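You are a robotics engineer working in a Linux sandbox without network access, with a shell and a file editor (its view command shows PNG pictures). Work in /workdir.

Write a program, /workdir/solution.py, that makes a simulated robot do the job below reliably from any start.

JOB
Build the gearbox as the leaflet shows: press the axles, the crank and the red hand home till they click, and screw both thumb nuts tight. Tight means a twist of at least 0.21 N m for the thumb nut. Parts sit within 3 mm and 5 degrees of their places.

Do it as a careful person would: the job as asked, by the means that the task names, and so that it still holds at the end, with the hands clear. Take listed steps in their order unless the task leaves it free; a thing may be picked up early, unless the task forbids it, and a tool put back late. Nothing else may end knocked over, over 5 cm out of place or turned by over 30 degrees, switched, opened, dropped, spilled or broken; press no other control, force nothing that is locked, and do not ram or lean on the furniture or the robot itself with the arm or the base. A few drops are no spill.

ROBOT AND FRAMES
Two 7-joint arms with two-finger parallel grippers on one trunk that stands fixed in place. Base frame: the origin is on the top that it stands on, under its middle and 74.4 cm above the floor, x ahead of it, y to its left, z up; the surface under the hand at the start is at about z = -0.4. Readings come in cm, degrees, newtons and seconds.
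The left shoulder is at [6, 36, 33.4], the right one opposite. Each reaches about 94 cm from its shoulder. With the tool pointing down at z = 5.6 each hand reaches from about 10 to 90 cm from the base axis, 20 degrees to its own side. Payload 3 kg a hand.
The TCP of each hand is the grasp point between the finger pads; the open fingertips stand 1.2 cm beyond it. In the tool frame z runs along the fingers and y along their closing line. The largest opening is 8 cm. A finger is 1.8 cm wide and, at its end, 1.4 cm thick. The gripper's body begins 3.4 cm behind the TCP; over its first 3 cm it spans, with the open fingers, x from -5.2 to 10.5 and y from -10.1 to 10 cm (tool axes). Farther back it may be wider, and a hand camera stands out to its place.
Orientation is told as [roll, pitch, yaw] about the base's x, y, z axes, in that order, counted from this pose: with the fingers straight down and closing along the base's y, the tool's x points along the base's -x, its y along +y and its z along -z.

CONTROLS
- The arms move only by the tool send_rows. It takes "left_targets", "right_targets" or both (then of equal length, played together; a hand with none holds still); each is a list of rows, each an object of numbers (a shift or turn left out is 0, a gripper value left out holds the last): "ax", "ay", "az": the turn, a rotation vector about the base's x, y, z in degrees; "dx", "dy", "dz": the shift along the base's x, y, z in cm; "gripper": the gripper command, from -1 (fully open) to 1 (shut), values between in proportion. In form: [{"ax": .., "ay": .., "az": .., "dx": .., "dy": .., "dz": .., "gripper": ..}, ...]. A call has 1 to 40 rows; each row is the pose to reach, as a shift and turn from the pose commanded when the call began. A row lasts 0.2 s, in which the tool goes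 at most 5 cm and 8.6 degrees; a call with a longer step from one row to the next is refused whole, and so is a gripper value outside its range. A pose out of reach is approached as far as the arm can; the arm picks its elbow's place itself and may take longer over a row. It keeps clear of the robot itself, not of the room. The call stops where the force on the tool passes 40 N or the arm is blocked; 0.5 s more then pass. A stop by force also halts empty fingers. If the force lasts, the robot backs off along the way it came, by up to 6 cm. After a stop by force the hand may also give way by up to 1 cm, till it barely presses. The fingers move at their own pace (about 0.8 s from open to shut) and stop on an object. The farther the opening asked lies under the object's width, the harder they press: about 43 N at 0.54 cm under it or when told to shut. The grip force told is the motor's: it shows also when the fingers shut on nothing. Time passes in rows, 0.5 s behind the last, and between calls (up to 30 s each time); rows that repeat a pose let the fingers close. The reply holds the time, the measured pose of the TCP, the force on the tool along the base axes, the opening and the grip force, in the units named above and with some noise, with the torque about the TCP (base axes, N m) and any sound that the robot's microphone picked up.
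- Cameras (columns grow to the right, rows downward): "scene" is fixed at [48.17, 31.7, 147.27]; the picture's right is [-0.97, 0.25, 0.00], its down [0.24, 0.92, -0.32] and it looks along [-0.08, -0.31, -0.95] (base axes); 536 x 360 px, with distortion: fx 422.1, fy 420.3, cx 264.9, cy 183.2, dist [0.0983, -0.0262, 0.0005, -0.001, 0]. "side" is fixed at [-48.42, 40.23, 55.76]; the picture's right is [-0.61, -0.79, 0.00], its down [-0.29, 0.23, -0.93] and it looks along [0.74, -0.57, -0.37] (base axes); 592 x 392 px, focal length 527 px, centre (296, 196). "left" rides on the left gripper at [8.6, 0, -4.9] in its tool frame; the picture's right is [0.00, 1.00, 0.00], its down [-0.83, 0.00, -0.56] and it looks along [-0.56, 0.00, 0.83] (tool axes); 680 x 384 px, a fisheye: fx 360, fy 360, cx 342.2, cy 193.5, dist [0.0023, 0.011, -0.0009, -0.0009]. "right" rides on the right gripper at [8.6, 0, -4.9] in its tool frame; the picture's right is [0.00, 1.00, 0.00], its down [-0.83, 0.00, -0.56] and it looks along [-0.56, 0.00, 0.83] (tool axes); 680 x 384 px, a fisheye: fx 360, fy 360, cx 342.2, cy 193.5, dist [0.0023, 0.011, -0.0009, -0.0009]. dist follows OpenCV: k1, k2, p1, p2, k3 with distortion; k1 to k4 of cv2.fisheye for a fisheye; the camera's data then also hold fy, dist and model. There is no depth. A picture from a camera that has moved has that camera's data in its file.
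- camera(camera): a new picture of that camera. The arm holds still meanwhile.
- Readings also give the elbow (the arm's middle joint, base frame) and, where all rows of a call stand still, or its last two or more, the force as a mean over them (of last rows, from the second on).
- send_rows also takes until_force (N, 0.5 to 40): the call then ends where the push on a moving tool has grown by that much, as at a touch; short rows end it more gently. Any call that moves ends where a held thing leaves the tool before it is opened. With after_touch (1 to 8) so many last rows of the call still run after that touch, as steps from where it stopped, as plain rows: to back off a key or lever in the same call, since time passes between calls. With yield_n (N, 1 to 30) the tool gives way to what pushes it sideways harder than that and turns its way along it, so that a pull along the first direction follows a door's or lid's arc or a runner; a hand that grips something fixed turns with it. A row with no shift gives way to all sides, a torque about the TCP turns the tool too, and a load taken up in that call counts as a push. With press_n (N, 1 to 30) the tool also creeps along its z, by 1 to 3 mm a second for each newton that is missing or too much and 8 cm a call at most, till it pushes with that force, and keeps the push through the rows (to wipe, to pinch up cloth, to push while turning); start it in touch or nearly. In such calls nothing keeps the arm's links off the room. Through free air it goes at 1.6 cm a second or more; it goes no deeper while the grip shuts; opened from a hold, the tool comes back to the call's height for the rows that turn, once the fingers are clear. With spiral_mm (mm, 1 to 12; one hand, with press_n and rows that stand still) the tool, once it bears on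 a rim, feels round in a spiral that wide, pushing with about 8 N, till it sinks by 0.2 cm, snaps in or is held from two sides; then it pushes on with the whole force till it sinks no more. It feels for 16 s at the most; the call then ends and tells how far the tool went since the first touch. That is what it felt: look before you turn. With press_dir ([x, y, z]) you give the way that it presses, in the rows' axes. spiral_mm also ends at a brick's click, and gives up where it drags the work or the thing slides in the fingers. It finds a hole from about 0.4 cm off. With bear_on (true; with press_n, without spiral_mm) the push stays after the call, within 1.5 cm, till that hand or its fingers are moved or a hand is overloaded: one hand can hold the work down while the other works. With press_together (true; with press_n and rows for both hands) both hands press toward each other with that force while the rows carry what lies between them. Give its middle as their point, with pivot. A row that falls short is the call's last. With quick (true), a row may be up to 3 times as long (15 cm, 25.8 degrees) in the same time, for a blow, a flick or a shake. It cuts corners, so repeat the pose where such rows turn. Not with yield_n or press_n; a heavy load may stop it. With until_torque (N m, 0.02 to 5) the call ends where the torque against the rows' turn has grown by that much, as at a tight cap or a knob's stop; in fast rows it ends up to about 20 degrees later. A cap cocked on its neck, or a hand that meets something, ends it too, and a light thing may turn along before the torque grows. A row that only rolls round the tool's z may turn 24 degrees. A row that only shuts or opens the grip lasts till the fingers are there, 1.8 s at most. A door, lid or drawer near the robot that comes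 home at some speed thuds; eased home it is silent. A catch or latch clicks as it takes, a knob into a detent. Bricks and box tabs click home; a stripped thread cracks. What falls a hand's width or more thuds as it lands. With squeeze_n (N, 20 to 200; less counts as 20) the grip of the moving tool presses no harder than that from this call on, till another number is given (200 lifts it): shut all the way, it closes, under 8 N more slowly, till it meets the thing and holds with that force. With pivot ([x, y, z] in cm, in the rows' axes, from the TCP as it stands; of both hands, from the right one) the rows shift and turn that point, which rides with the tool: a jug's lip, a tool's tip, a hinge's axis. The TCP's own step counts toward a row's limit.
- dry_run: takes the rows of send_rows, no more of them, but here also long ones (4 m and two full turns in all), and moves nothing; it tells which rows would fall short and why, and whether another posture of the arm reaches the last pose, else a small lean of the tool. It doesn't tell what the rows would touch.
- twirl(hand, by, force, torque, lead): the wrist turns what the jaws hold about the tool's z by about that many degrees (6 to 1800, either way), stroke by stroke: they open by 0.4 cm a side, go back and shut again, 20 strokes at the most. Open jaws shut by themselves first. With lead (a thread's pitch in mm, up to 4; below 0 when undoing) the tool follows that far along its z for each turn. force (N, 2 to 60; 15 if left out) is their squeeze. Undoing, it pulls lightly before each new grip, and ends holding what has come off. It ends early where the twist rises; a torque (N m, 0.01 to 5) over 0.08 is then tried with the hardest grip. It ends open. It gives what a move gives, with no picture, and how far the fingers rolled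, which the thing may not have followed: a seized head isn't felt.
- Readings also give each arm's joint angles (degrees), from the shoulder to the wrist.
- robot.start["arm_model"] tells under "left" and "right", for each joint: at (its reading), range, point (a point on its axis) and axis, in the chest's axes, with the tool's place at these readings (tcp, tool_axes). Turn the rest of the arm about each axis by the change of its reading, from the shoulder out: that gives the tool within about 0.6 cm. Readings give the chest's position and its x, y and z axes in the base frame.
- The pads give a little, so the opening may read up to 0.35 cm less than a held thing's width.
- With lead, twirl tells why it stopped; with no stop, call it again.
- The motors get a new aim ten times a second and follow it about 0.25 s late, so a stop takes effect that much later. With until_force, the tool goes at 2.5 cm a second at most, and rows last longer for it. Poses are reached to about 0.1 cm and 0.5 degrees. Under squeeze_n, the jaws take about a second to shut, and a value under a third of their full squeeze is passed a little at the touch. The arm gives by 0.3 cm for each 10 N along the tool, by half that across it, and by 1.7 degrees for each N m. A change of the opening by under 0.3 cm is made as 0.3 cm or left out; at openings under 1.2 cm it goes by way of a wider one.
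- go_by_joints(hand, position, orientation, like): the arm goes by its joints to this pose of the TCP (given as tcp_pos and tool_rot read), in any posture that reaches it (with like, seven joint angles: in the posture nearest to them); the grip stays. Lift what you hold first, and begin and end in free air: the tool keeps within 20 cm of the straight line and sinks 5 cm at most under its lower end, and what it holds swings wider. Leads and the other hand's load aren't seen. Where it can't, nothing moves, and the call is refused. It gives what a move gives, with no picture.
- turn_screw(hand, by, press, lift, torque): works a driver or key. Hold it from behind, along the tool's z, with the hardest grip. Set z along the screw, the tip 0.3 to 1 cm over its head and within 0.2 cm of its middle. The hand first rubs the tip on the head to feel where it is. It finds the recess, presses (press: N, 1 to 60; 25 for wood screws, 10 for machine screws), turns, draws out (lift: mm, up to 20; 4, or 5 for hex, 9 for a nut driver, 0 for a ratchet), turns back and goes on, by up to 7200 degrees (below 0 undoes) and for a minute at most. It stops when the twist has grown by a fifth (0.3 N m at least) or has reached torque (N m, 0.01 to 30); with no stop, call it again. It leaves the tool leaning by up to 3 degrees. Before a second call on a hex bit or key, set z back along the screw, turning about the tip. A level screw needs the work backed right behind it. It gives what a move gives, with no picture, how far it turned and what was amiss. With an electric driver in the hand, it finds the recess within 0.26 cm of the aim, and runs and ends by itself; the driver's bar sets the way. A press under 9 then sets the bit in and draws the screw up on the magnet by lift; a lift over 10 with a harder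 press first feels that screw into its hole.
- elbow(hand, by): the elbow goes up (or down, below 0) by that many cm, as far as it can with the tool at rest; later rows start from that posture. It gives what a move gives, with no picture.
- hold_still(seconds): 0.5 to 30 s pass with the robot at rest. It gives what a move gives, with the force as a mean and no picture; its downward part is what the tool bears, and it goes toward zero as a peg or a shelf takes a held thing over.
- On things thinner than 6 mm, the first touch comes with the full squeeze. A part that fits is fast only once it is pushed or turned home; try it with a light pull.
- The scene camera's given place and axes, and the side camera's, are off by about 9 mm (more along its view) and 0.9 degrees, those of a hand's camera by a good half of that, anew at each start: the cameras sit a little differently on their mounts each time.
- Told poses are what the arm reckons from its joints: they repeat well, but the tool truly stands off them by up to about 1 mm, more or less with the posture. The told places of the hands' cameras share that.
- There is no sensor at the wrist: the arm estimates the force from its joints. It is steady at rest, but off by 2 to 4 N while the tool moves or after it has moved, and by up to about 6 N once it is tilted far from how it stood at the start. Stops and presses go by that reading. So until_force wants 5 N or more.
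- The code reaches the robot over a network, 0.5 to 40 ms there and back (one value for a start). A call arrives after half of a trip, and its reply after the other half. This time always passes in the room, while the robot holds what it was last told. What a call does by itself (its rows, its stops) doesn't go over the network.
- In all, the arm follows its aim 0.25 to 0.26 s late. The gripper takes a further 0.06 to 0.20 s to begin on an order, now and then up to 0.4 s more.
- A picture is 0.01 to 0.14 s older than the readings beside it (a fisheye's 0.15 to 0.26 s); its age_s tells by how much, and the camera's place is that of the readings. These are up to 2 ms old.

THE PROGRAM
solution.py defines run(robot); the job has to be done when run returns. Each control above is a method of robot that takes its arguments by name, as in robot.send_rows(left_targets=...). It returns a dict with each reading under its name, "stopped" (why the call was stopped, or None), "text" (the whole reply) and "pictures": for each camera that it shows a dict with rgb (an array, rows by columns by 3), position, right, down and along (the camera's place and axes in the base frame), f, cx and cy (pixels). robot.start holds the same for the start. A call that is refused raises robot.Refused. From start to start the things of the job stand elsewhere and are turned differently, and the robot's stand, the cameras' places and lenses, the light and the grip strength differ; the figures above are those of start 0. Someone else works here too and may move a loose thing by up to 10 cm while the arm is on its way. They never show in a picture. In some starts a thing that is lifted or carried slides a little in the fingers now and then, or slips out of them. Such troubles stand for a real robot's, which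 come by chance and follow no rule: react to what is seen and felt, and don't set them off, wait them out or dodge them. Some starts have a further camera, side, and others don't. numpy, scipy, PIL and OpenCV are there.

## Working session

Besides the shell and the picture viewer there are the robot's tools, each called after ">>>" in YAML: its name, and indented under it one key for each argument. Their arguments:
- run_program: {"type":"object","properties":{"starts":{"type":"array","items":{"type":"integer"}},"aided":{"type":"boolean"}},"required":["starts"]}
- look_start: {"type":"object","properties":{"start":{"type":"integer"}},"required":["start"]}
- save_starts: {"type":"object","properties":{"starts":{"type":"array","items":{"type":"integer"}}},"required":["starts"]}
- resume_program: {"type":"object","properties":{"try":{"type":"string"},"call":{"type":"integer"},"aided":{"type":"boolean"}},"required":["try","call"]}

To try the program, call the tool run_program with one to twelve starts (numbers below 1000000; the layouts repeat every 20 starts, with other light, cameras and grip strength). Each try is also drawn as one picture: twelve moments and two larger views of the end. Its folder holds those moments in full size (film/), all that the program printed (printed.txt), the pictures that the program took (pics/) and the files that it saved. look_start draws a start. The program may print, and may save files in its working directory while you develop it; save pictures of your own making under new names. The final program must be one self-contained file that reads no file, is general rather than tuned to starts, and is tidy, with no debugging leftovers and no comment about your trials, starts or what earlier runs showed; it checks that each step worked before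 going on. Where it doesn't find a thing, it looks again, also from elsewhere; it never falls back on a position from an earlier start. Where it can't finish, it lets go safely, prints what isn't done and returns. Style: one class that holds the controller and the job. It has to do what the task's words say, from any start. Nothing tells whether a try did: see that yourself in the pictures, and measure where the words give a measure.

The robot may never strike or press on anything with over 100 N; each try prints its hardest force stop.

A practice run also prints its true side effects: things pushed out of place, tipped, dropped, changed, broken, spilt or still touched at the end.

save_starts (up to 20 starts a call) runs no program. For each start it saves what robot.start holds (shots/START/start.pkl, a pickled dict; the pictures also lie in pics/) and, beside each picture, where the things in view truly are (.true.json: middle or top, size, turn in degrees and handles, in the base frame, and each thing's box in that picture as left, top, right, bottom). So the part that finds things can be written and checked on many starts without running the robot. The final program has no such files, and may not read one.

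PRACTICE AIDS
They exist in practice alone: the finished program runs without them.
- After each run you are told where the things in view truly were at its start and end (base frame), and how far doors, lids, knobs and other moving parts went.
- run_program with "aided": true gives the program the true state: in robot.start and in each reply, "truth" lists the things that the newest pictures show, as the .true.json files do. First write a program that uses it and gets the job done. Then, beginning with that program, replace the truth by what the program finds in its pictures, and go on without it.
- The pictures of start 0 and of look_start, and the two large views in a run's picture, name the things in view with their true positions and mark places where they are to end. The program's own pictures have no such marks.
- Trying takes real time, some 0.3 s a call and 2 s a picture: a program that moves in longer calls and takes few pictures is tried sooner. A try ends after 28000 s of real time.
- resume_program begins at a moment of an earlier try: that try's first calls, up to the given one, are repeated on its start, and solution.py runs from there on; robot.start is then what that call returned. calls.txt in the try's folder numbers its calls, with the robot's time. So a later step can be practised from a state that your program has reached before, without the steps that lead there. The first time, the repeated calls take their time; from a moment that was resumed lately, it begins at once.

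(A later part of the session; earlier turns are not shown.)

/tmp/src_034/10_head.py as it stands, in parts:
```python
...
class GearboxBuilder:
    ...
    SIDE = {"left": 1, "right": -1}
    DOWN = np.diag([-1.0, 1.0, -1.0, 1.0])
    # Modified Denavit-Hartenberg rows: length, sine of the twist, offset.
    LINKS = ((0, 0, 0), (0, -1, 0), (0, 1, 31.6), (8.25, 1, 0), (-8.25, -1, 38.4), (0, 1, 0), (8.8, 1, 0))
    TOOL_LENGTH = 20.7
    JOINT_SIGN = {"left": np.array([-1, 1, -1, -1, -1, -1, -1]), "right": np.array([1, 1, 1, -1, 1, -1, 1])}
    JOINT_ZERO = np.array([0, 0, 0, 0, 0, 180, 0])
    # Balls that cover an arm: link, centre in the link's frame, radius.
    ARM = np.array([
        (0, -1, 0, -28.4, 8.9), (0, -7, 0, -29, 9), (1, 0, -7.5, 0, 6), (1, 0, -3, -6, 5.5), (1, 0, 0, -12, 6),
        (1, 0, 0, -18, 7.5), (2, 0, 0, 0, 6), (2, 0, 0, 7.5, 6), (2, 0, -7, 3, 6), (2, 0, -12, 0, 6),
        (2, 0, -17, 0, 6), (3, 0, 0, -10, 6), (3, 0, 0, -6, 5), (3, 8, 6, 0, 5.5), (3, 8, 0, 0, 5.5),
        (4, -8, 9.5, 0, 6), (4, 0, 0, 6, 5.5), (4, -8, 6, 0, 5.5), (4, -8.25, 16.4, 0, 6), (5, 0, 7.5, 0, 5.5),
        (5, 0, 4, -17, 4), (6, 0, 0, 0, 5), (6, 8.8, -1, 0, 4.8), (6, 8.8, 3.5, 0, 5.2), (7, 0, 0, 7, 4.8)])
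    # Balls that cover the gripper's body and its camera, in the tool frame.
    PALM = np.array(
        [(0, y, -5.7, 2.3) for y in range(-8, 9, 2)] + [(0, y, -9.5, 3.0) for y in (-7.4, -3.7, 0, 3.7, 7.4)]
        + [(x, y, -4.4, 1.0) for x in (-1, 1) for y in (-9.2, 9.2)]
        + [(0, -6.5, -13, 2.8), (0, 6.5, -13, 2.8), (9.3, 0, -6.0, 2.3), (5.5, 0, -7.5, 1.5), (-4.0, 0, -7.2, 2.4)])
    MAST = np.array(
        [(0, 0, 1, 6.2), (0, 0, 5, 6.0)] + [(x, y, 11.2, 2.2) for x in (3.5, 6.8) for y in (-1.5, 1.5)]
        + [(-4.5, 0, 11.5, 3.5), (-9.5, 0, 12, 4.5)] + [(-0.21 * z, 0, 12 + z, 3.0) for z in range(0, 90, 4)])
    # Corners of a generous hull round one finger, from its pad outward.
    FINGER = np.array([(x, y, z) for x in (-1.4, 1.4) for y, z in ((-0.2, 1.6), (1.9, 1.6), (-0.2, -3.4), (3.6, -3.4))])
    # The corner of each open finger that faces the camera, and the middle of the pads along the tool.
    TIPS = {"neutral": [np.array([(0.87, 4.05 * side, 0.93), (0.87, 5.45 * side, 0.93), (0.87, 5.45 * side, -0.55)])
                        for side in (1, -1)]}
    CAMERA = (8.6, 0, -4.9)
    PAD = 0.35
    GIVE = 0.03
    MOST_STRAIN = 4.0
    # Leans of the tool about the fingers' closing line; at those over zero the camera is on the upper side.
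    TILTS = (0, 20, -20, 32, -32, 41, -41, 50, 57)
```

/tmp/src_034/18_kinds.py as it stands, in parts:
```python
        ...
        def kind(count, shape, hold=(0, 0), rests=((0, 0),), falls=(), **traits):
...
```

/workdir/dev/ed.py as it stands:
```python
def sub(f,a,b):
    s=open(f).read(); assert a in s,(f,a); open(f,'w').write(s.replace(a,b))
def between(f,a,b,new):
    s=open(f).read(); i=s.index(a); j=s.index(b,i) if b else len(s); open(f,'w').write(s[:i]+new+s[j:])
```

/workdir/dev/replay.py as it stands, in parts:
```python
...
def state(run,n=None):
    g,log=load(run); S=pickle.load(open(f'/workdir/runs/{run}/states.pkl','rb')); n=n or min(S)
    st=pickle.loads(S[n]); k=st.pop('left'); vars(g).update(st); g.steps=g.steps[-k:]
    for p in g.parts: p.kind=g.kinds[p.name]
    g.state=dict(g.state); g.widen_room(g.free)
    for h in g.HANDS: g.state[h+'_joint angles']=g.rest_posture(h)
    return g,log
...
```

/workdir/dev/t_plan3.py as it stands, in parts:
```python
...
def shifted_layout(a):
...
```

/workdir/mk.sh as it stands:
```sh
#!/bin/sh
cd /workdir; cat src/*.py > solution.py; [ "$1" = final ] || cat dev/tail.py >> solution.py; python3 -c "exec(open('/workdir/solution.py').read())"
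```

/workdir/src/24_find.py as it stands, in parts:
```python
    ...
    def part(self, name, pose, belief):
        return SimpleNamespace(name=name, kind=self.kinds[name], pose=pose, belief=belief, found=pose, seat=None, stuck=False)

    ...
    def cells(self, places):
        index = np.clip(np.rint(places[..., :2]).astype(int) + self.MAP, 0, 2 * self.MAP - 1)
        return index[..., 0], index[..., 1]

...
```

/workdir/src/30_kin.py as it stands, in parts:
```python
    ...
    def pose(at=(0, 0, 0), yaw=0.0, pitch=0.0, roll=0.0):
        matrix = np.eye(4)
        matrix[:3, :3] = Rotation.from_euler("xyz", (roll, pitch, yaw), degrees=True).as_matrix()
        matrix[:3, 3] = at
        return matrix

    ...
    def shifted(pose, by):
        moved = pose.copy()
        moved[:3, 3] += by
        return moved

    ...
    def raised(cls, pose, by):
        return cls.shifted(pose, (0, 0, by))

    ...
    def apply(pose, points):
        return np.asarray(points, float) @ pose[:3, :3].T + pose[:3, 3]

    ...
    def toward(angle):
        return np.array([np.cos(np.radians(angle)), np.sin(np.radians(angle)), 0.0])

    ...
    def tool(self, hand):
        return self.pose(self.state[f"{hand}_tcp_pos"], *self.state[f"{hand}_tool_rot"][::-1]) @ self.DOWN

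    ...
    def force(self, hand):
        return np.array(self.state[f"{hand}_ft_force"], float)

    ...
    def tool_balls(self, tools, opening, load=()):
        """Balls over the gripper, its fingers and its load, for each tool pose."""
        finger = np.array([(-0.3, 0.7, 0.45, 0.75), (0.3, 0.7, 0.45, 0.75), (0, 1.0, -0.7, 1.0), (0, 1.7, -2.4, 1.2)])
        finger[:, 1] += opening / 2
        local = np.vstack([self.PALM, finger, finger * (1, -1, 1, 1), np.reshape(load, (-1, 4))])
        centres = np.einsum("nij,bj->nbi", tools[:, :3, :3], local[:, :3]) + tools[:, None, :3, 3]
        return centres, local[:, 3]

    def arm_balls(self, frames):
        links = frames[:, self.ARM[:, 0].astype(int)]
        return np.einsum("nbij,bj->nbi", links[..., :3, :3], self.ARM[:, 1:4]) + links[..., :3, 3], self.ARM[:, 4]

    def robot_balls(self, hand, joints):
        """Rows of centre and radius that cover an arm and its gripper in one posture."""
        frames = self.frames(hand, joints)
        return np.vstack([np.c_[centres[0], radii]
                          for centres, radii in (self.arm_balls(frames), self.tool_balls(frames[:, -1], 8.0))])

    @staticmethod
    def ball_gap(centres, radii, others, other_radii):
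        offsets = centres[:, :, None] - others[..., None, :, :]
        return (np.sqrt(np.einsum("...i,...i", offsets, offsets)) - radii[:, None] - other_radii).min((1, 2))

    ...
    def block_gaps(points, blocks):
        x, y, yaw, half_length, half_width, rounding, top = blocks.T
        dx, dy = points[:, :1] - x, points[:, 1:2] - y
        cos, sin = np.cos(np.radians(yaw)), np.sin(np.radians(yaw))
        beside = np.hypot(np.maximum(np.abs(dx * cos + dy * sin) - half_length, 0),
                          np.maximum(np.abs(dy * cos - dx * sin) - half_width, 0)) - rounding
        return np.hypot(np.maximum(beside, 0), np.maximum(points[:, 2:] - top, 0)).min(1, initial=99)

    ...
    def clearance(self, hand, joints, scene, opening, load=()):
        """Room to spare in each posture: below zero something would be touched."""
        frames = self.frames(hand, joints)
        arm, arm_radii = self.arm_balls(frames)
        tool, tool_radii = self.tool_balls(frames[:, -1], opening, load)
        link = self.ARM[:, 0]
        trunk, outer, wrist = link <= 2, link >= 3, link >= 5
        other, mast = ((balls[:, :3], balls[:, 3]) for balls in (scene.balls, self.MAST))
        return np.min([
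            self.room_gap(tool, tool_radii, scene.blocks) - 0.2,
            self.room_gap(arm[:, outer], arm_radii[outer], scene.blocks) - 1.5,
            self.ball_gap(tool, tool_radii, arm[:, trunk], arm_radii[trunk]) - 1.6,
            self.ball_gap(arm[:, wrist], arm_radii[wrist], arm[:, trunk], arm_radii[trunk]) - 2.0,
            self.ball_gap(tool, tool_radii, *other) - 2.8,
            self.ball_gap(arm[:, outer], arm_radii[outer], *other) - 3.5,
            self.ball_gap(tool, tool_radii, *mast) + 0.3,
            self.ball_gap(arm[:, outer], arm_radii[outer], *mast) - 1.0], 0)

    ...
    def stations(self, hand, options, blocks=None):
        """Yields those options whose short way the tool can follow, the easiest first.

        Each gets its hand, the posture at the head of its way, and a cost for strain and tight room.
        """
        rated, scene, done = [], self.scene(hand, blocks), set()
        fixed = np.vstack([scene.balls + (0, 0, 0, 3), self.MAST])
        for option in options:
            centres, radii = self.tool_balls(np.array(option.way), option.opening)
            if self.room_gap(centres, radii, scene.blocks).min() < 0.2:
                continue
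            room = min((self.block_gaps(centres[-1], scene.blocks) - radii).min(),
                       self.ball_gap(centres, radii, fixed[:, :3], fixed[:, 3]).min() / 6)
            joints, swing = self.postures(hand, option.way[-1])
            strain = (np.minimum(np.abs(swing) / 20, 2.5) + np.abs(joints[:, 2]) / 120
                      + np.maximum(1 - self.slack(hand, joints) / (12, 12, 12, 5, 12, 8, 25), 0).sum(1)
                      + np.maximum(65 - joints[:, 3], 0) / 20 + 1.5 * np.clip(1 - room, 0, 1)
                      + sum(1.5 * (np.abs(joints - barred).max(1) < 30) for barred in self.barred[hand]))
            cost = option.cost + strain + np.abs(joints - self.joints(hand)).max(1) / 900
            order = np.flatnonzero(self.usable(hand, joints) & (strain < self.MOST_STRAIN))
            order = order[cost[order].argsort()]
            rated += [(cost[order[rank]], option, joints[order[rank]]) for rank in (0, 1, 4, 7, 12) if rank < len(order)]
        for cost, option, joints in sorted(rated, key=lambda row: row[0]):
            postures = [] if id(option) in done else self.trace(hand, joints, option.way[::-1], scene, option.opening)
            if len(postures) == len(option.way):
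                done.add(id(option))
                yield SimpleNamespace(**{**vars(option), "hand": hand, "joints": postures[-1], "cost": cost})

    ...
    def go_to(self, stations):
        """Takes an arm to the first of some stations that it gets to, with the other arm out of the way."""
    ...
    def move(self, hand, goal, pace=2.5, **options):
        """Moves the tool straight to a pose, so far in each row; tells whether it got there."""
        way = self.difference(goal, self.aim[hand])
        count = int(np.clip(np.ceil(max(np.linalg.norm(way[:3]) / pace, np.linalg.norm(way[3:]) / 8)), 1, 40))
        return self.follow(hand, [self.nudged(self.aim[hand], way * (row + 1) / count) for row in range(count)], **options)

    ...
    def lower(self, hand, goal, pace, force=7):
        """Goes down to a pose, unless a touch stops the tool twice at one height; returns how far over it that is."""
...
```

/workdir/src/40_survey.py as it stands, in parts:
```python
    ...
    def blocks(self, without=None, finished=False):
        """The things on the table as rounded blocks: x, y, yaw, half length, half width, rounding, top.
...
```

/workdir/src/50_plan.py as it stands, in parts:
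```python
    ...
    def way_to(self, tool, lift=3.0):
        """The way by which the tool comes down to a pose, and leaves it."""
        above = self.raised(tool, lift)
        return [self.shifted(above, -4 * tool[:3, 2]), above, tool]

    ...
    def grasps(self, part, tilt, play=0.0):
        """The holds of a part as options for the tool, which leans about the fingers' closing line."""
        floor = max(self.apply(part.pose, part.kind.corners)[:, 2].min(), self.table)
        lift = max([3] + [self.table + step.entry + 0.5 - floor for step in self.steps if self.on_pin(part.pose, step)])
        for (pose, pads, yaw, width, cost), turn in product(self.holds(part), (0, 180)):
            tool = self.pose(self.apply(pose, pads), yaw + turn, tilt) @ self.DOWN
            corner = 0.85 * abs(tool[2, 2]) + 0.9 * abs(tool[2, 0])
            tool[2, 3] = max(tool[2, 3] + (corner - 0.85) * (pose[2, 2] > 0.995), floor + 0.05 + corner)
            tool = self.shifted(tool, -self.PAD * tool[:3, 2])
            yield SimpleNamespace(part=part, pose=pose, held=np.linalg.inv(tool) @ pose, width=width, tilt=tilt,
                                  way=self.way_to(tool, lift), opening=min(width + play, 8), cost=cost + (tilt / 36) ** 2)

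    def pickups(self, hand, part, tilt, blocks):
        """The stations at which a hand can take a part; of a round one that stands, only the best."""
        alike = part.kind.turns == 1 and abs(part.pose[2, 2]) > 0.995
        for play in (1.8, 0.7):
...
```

View /workdir/runs/037_start31/film.png

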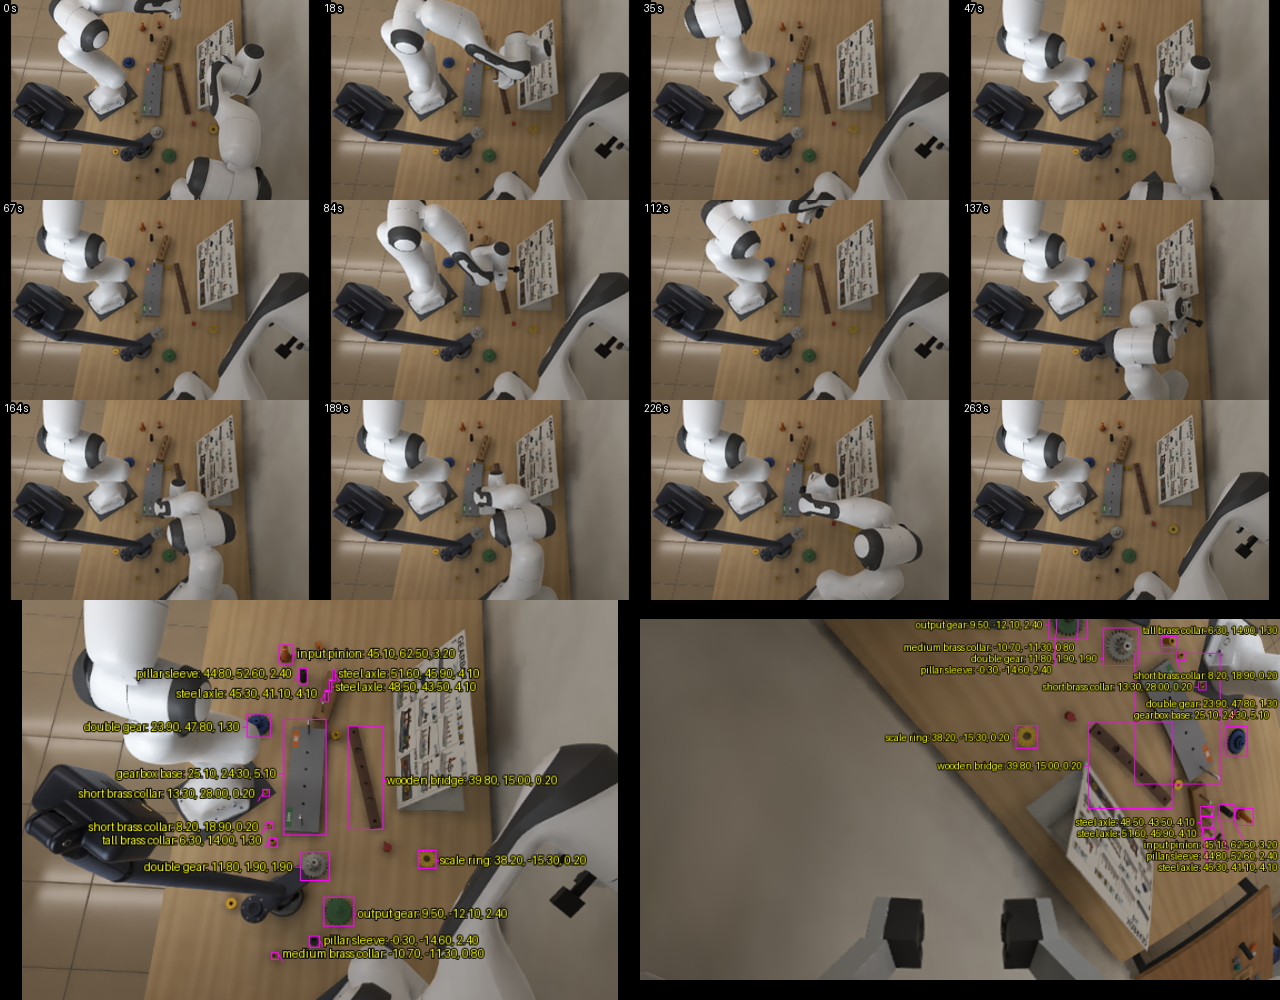

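```bash
cd /workdir && cat > dev/fresh.py <<'E'
self.skip=set(range(20))
sp=np.array(list(product(range(10,60,2),range(-70,70,2),[self.table]))); room0=np.minimum(self.block_gaps(sp,self.blocks()),cv2.distanceTransform(self.wood,cv2.DIST_L2,5)[self.cells(sp)]); room0=np.minimum(room0,self.margin[self.cells(sp)]-4)
for pitch in (55,60,65,70,78,-39,-42):
  for h in self.HANDS:
    room=room0.copy(); room[np.abs(np.hypot(*(sp-self.shoulder[h]).T[:2])-(28 if pitch>0 else 50))>9]=0
    opts=[]
    for c in sp[np.argsort(-room)[:40:4]]:
      for yaw in range(0,360,20):
        T=self.pose(c+(0,0,7),yaw,pitch)@self.DOWN
        C,r=self.tool_balls(self.raised(T,-6)[None],0)
        if (self.block_gaps(C[0],self.blocks())-r).min()>1: opts.append(SimpleNamespace(way=[self.raised(T,3),T],opening=0,cost=0))
    try: s=self.go_to(self.stations(h,opts,self.blocks()))
    except self.Setback: print('  TOUCH none',h,pitch,len(opts)); continue
    G=self.raised(s.way[-1],-6.5); self.lower(h,G,.2); print('  TOUCH',h,pitch,round(self.tool(h)[2,3]-self.table,2),self.state[h+'_wrist_torque'],self.force(h),self.state['stopped']); self.move(h,s.way[0]); break
E
./mk.sh
```

```text
(no output)
```

>>> run_program:
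  starts: [3]
  aided: true

```text
start 3: the program ran to its end; ended at 214 s after 124 calls; force stops 0; side effects: none; picture: runs/038_start3/film.png
truly, at the start (base frame, cm): gearbox base middle [30.6, 15.5, 5.4], turned -90.0 degrees; short brass collar middle [27.1, -5.3, 0.5], turned 91.0 degrees; short brass collar middle [31.8, -12.1, 0.5], turned -19.0 degrees; medium brass collar middle [15.0, 15.3, 1.0], turned 174.0 degrees; tall brass collar middle [35.9, -34.9, 1.6], turned -66.0 degrees; input pinion middle [52.6, 29.9, 3.4], turned -142.0 degrees; double gear middle [40.0, -13.2, 2.1], turned 19.0 degrees; double gear middle [7.1, 52.0, 1.6], turned -153.0 degrees; output gear middle [46.1, -24.4, 2.6], turned 13.0 degrees; pillar sleeve middle [48.9, 46.9, 2.6], turned 0.0 degrees; pillar sleeve middle [38.9, 13.7, 2.6], turned -69.0 degrees; wooden bridge middle [43.9, 19.5, 0.5], turned -91.0 degrees; scale ring middle [54.8, -12.8, 0.4], turned 128.0 degrees; steel axle middle [27.1, 50.5, 4.3], turned -177.0 degrees; steel axle middle [27.2, 46.5, 4.3], turned -177.0 degrees; steel axle middle [27.4, 42.5, 4.3], turned -177.0 degrees
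truly, at the end (base frame, cm): gearbox base middle [30.6, 15.5, 5.4], turned -90.0 degrees; short brass collar middle [27.1, -5.3, 0.5], turned 91.0 degrees; short brass collar middle [31.8, -12.1, 0.5], turned -19.0 degrees; medium brass collar middle [15.0, 15.3, 1.0], turned 174.0 degrees; tall brass collar middle [35.9, -34.9, 1.6], turned -66.0 degrees; input pinion middle [52.6, 29.9, 3.4], turned -142.0 degrees; double gear middle [40.0, -13.2, 2.1], turned 19.0 degrees; double gear middle [7.1, 52.0, 1.6], turned -153.0 degrees; output gear middle [46.1, -24.4, 2.6], turned 13.0 degrees; pillar sleeve middle [48.9, 46.9, 2.6], turned 0.0 degrees; pillar sleeve middle [38.9, 13.7, 2.6], turned -69.0 degrees; wooden bridge middle [43.9, 19.5, 0.5], turned -91.0 degrees; scale ring middle [54.8, -12.8, 0.4], turned 128.0 degrees; steel axle middle [27.1, 50.5, 4.3], turned -177.0 degrees; steel axle middle [27.2, 46.5, 4.3], turned -177.0 degrees; steel axle middle [27.4, 42.5, 4.3], turned -177.0 degrees
```

```bash
cd /workdir && grep -E "TOUCH|DRY|no station" runs/038_start3/printed.txt | cut -c1-170; : > dev/fresh.py; ./mk.sh
```

```text
  TOUCH left 55 1.62 [0.04, -0.25, -0.22] [-0.4 -1.9  2.1] stopped in row 4 (left hand): the force on the tool changed by as much as was asked; the commanded pose now lie
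  TOUCH left 60 2.2 [-0.12, -0.06, -0.19] [ 0.5 -0.7  1.4] stopped in row 4 (left hand): the force on the tool changed by as much as was asked; the commanded pose now lie
  TOUCH left 65 2.76 [0.08, -0.04, -0.18] [ 0.6 -2.3  2.1] stopped in row 3 (left hand): the force on the tool changed by as much as was asked; the commanded pose now lie
  TOUCH left 70 3.34 [0.02, -0.22, -0.16] [ 0.7 -2.3  2.4] stopped in row 3 (left hand): the force on the tool changed by as much as was asked; the commanded pose now lie
  TOUCH left 78 4.1 [-0.04, -0.26, -0.21] [ 1.1 -1.7  2.9] stopped in row 4 (left hand): the force on the tool changed by as much as was asked; the commanded pose now lie
  TOUCH left -39 2.22 [-0.07, 0.0, -0.14] [-0.2 -0.4 -0.1] stopped in row 3 (left hand): the force on the tool changed by as much as was asked; the commanded pose now lie
  TOUCH left -42 2.72 [-0.06, -0.01, -0.35] [ 0.4 -1.6  1. ] stopped in row 4 (left hand): the force on the tool changed by as much as was asked; the commanded pose now l
```

```bash
cd /workdir && cat > /tmp/e.py <<'E'
import sys; sys.path.insert(0,'dev')
from ed import *
sub('src/10_head.py',"""        + [(0, -6.5, -13, 2.8), (0, 6.5, -13, 2.8), (9.3, 0, -6.0, 2.3), (5.5, 0, -7.5, 1.5), (-4.0, 0, -7.2, 2.4)])""",
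"""        + [(0, -6.5, -13, 2.8), (0, 6.5, -13, 2.8), (9.0, 0, -6.5, 2.2), (5.5, 0, -7.5, 1.5)]
        + [(-3.5, 0, -7.2, 2.2), (-4.6, 0, -5.2, 0.85)])""")
sub('src/10_head.py',"41, -41, 50, 57)","41, -41, 50, 56, 63)")
sub('src/50_plan.py',"""            tool = self.shifted(tool, -self.PAD * tool[:3, 2])
            yield SimpleNamespace(part=part, pose=pose, held=np.linalg.inv(tool) @ pose, width=width, tilt=tilt,
                                  way=self.way_to(tool, lift), opening=min(width + play, 8), cost=cost + (tilt / 36) ** 2)
""","""            tool = self.shifted(tool, -self.PAD * tool[:3, 2])
            tool[2, 3] += max(self.table + 0.1 - (self.apply(tool, self.PALM[:, :3])[:, 2] - self.PALM[:, 3]).min(), 0)
            if self.apply(tool, (0, 0, self.PAD))[2] - corner < heights.max() - 0.45:
                yield SimpleNamespace(part=part, pose=pose, held=np.linalg.inv(tool) @ pose, width=width, tilt=tilt,
                                      way=self.way_to(tool, lift), opening=min(width + play, 8),
                                      cost=cost + (tilt / 36) ** 2)
""")
sub('src/50_plan.py',"""        floor = max(self.apply(part.pose, part.kind.corners)[:, 2].min(), self.table)
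""","""        heights = self.apply(part.pose, part.kind.corners)[:, 2]
        floor = max(heights.min(), self.table)
""")
E
python3 /tmp/e.py; cd dev; cat > /tmp/t1.py <<'E'
import sys; sys.path.insert(0,'/workdir/dev')
from t_plan3 import *
g=shifted_layout('36')
g.parts=[]; B=np.array([[500,500,0,1,1,0,1.]])
for hand,foot,bearing in (('left','left',-50),('right','left',-50),('right','left',-20)):
  for pitch,z in (20,1),(35,1),(50,1.2),(57,2),(64,2.6),(-24,1),(-35,3):
    last=None
    for r in np.arange(22,8,-.2):
        a=g.shoulder[foot]*(1,1,0)+g.toward(bearing)*r+(0,0,z)
        T=g.pose(a,bearing+180*(pitch<0),pitch)@g.DOWN
        s=next(g.stations(hand,[SimpleNamespace(way=g.way_to(T),cost=0,opening=2.6)],B),None)
        if s: last=round(r,1),round(s.cost,1)
    print(hand,foot,bearing,pitch,last)
E
OMP_NUM_THREADS=1 python3 /tmp/t1.py
```

```text
left left -50 20 (np.float64(17.8), np.float64(3.3))
left left -50 35 (np.float64(15.6), np.float64(1.6))
left left -50 50 (np.float64(12.2), np.float64(0.1))
left left -50 57 (np.float64(11.2), np.float64(0.1))
left left -50 64 (np.float64(11.2), np.float64(0.1))
left left -50 -24 (np.float64(16.2), np.float64(3.4))
left left -50 -35 (np.float64(12.6), np.float64(3.5))
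right left -50 20 (np.float64(18.6), np.float64(3.2))
right left -50 35 (np.float64(16.2), np.float64(3.4))
right left -50 50 (np.float64(13.4), np.float64(3.7))
right left -50 57 (np.float64(12.4), np.float64(4.0))
right left -50 64 (np.float64(12.6), np.float64(4.1))
right left -50 -24 (np.float64(13.8), np.float64(1.9))
right left -50 -35 (np.float64(12.4), np.float64(2.0))
right left -20 20 (np.float64(18.6), np.float64(3.5))
right left -20 35 (np.float64(16.2), np.float64(2.0))
right left -20 50 (np.float64(13.4), np.float64(2.1))
right left -20 57 (np.float64(12.0), np.float64(2.1))
right left -20 64 (np.float64(12.0), np.float64(2.4))
right left -20 -24 (np.float64(13.6), np.float64(2.8))
right left -20 -35 (np.float64(12.0), np.float64(2.6))
```

```bash
cd /workdir && cat > /tmp/e.py <<'E'
import sys; sys.path.insert(0,'dev')
from ed import *
between('src/10_head.py',"    ARM = np.array([","    # Balls that cover the gripper","""    ARM = np.array([
        (0, -1, 0, -28.4, 8), (0, -7, 0, -29, 9), (0, 0, 0, -25, 8.3), (0, 0, 0, -21.5, 8.2),
        (1, 0, -7.5, 0, 6), (1, 0, -3, -6, 5.5), (1, 0, 0, -12, 6), (1, 0, 0, -18, 7.5),
        (2, 0, 0, 0, 6), (2, 0, 0, 7.5, 6), (2, 0, -7, 3, 6), (2, 0, -12, 0, 6), (2, 0, -17, 0, 6),
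        (3, 0, 0, -10, 6), (3, 0, 0, -6, 5), (3, 8, 6, 0, 5.5), (3, 8, 0, 0, 5.5),
        (4, -8, 9.5, 0, 6), (4, 0, 0, 6, 5.5), (4, -8, 6, 0, 5.5), (4, -8.25, 16.4, 0, 6),
        (5, 0, 7.5, 0, 5.5), (5, 0, 4, -17, 4), (6, 0, 0, 0, 5), (6, 8.8, -1, 0, 4.8), (6, 8.8, 3.5, 0, 5.2),
        (7, 0, 0, 7, 4.8)])
""")
sub('src/30_kin.py','''        """Rows of centre and radius that cover an arm and its gripper in one posture."""
        frames = self.frames(hand, joints)
        return np.vstack([np.c_[centres[0], radii]
                          for centres, radii in (self.arm_balls(frames), self.tool_balls(frames[:, -1], 8.0))])
''','''        """Rows of centre and radius that cover an arm in one posture, with room to spare round what moves."""
        frames = self.frames(hand, joints)
        (arm, arm_radii), (tool, tool_radii) = self.arm_balls(frames), self.tool_balls(frames[:, -1], 8.0)
        return np.vstack([np.c_[arm[0], arm_radii + 1.2 * (self.ARM[:, 0] > 0)], np.c_[tool[0], tool_radii + 1.2]])
''')
sub('src/30_kin.py',"self.ball_gap(tool, tool_radii, *other) - 2.8","self.ball_gap(tool, tool_radii, *other) - 1.6")
sub('src/30_kin.py',"*other) - 3.5","*other) - 2.3")
sub('src/30_kin.py',"scene.balls + (0, 0, 0, 3)","scene.balls + (0, 0, 0, 1.8)")
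E
python3 /tmp/e.py; cd dev; OMP_NUM_THREADS=1 python3 /tmp/t1.py | sed 's/np.float64//g' | head -14; OMP_NUM_THREADS=1 timeout 560 python3 t_plan3.py 21 31 36 35,0,10
```

```text
left left -50 20 ((18.4), (3.1))
left left -50 35 ((15.8), (1.5))
left left -50 50 ((13.0), (0.1))
left left -50 57 ((11.4), (0.1))
left left -50 64 ((10.8), (0.1))
left left -50 -24 ((16.2), (3.4))
left left -50 -35 ((12.6), (3.5))
right left -50 20 ((18.6), (3.2))
right left -50 35 ((16.2), (3.4))
right left -50 50 ((13.4), (3.7))
right left -50 57 ((12.0), (4.0))
right left -50 64 ((12.0), (4.1))
right left -50 -24 ((13.0), (1.9))
right left -50 -35 ((11.8), (2.0))
21 base [29.  3.] -94 time 44
   short collar right [ 19. -37.] tilt 50 c 2.1 d 0.4 2s
   tall collar right [ 16. -26.] tilt 50 c 2.1 d 0.4 2s
  relay  crank right [11. 26.] tilt -20 w 5.1 c 1.9 -> [42. 20.] up 1.0 c 2.0 5s
31 base [25. 24.] -130 time 75
  relay early tall collar right [ 6. 14.] tilt 20 w 1.8 c 2.2 -> [24.  4.] up 1.0 c 0.3 3s
   axle left [49. 44.] tilt 41 c 1.4 d 0.1 2s
  NOWAY short collar no h [array([ 8., 19.]), array([13., 28.])] 4s
  NOWAY short collar no h [array([13., 28.])] 3s
   medium collar left [-11. -11.] tilt 41 c 2.8 d 0.2 3s
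   blue gear left [24. 48.] tilt 41 c 1.4 d 0.1 2s
   sleeve left [ -0. -14.] tilt 32 c 2.8 d 1.3 3s
     screw left tilt 20 c 1.5
   nut left [-12.   7.] tilt -20 c 2.9 d 1.0 3s
  relay  crank left [57. 60.] tilt -10 w 5.1 c 0.3 -> [40. 22.] up 1.0 c 0.9 2s
36 base [29.  1.] -94 time 46
  relay early medium collar right [ 14. -29.] tilt 63 w 1.8 c 3.2 -> [ 42. -36.] up 1.0 c 0.1 8s
  relay early bridge left [39.  4.] tilt 0 w 3.2 c 1.3 -> [42. 10.] up 1.0 c 1.2 0s
   short collar right [ 12. -19.] tilt 41 c 1.8 d 0.4 2s
  relay  crank left [30. 43.] tilt -24 w 5.1 c 1.1 -> [40. 48.] up 1.0 c 0.3 1s
35,0,10 base [26. 14.] -88 time 61
   axle left [24. 42.] tilt 41 c 1.6 d 0.1 4s
   axle left [24. 38.] tilt 41 c 1.8 d 0.2 3s
     screw right tilt 20 c 1.6
   nut right [ 7. 24.] tilt -32 c 2.6 d 0.3 3s
  relay  crank left [52. 54.] tilt 0 w 5.1 c 0.1 -> [40. 18.] up 0.0 c 3.1 1s
  relay  crank right [40. 18.] tilt -10 w 5.1 c 0.3 -> [40. 18.] up 1.0 c 1.3 2s
```

```bash
cd /workdir && ./mk.sh && python3 -c "import ast;ast.parse(open('solution.py').read())" && cat dev/fresh.py | wc -c
```

```text
0
```

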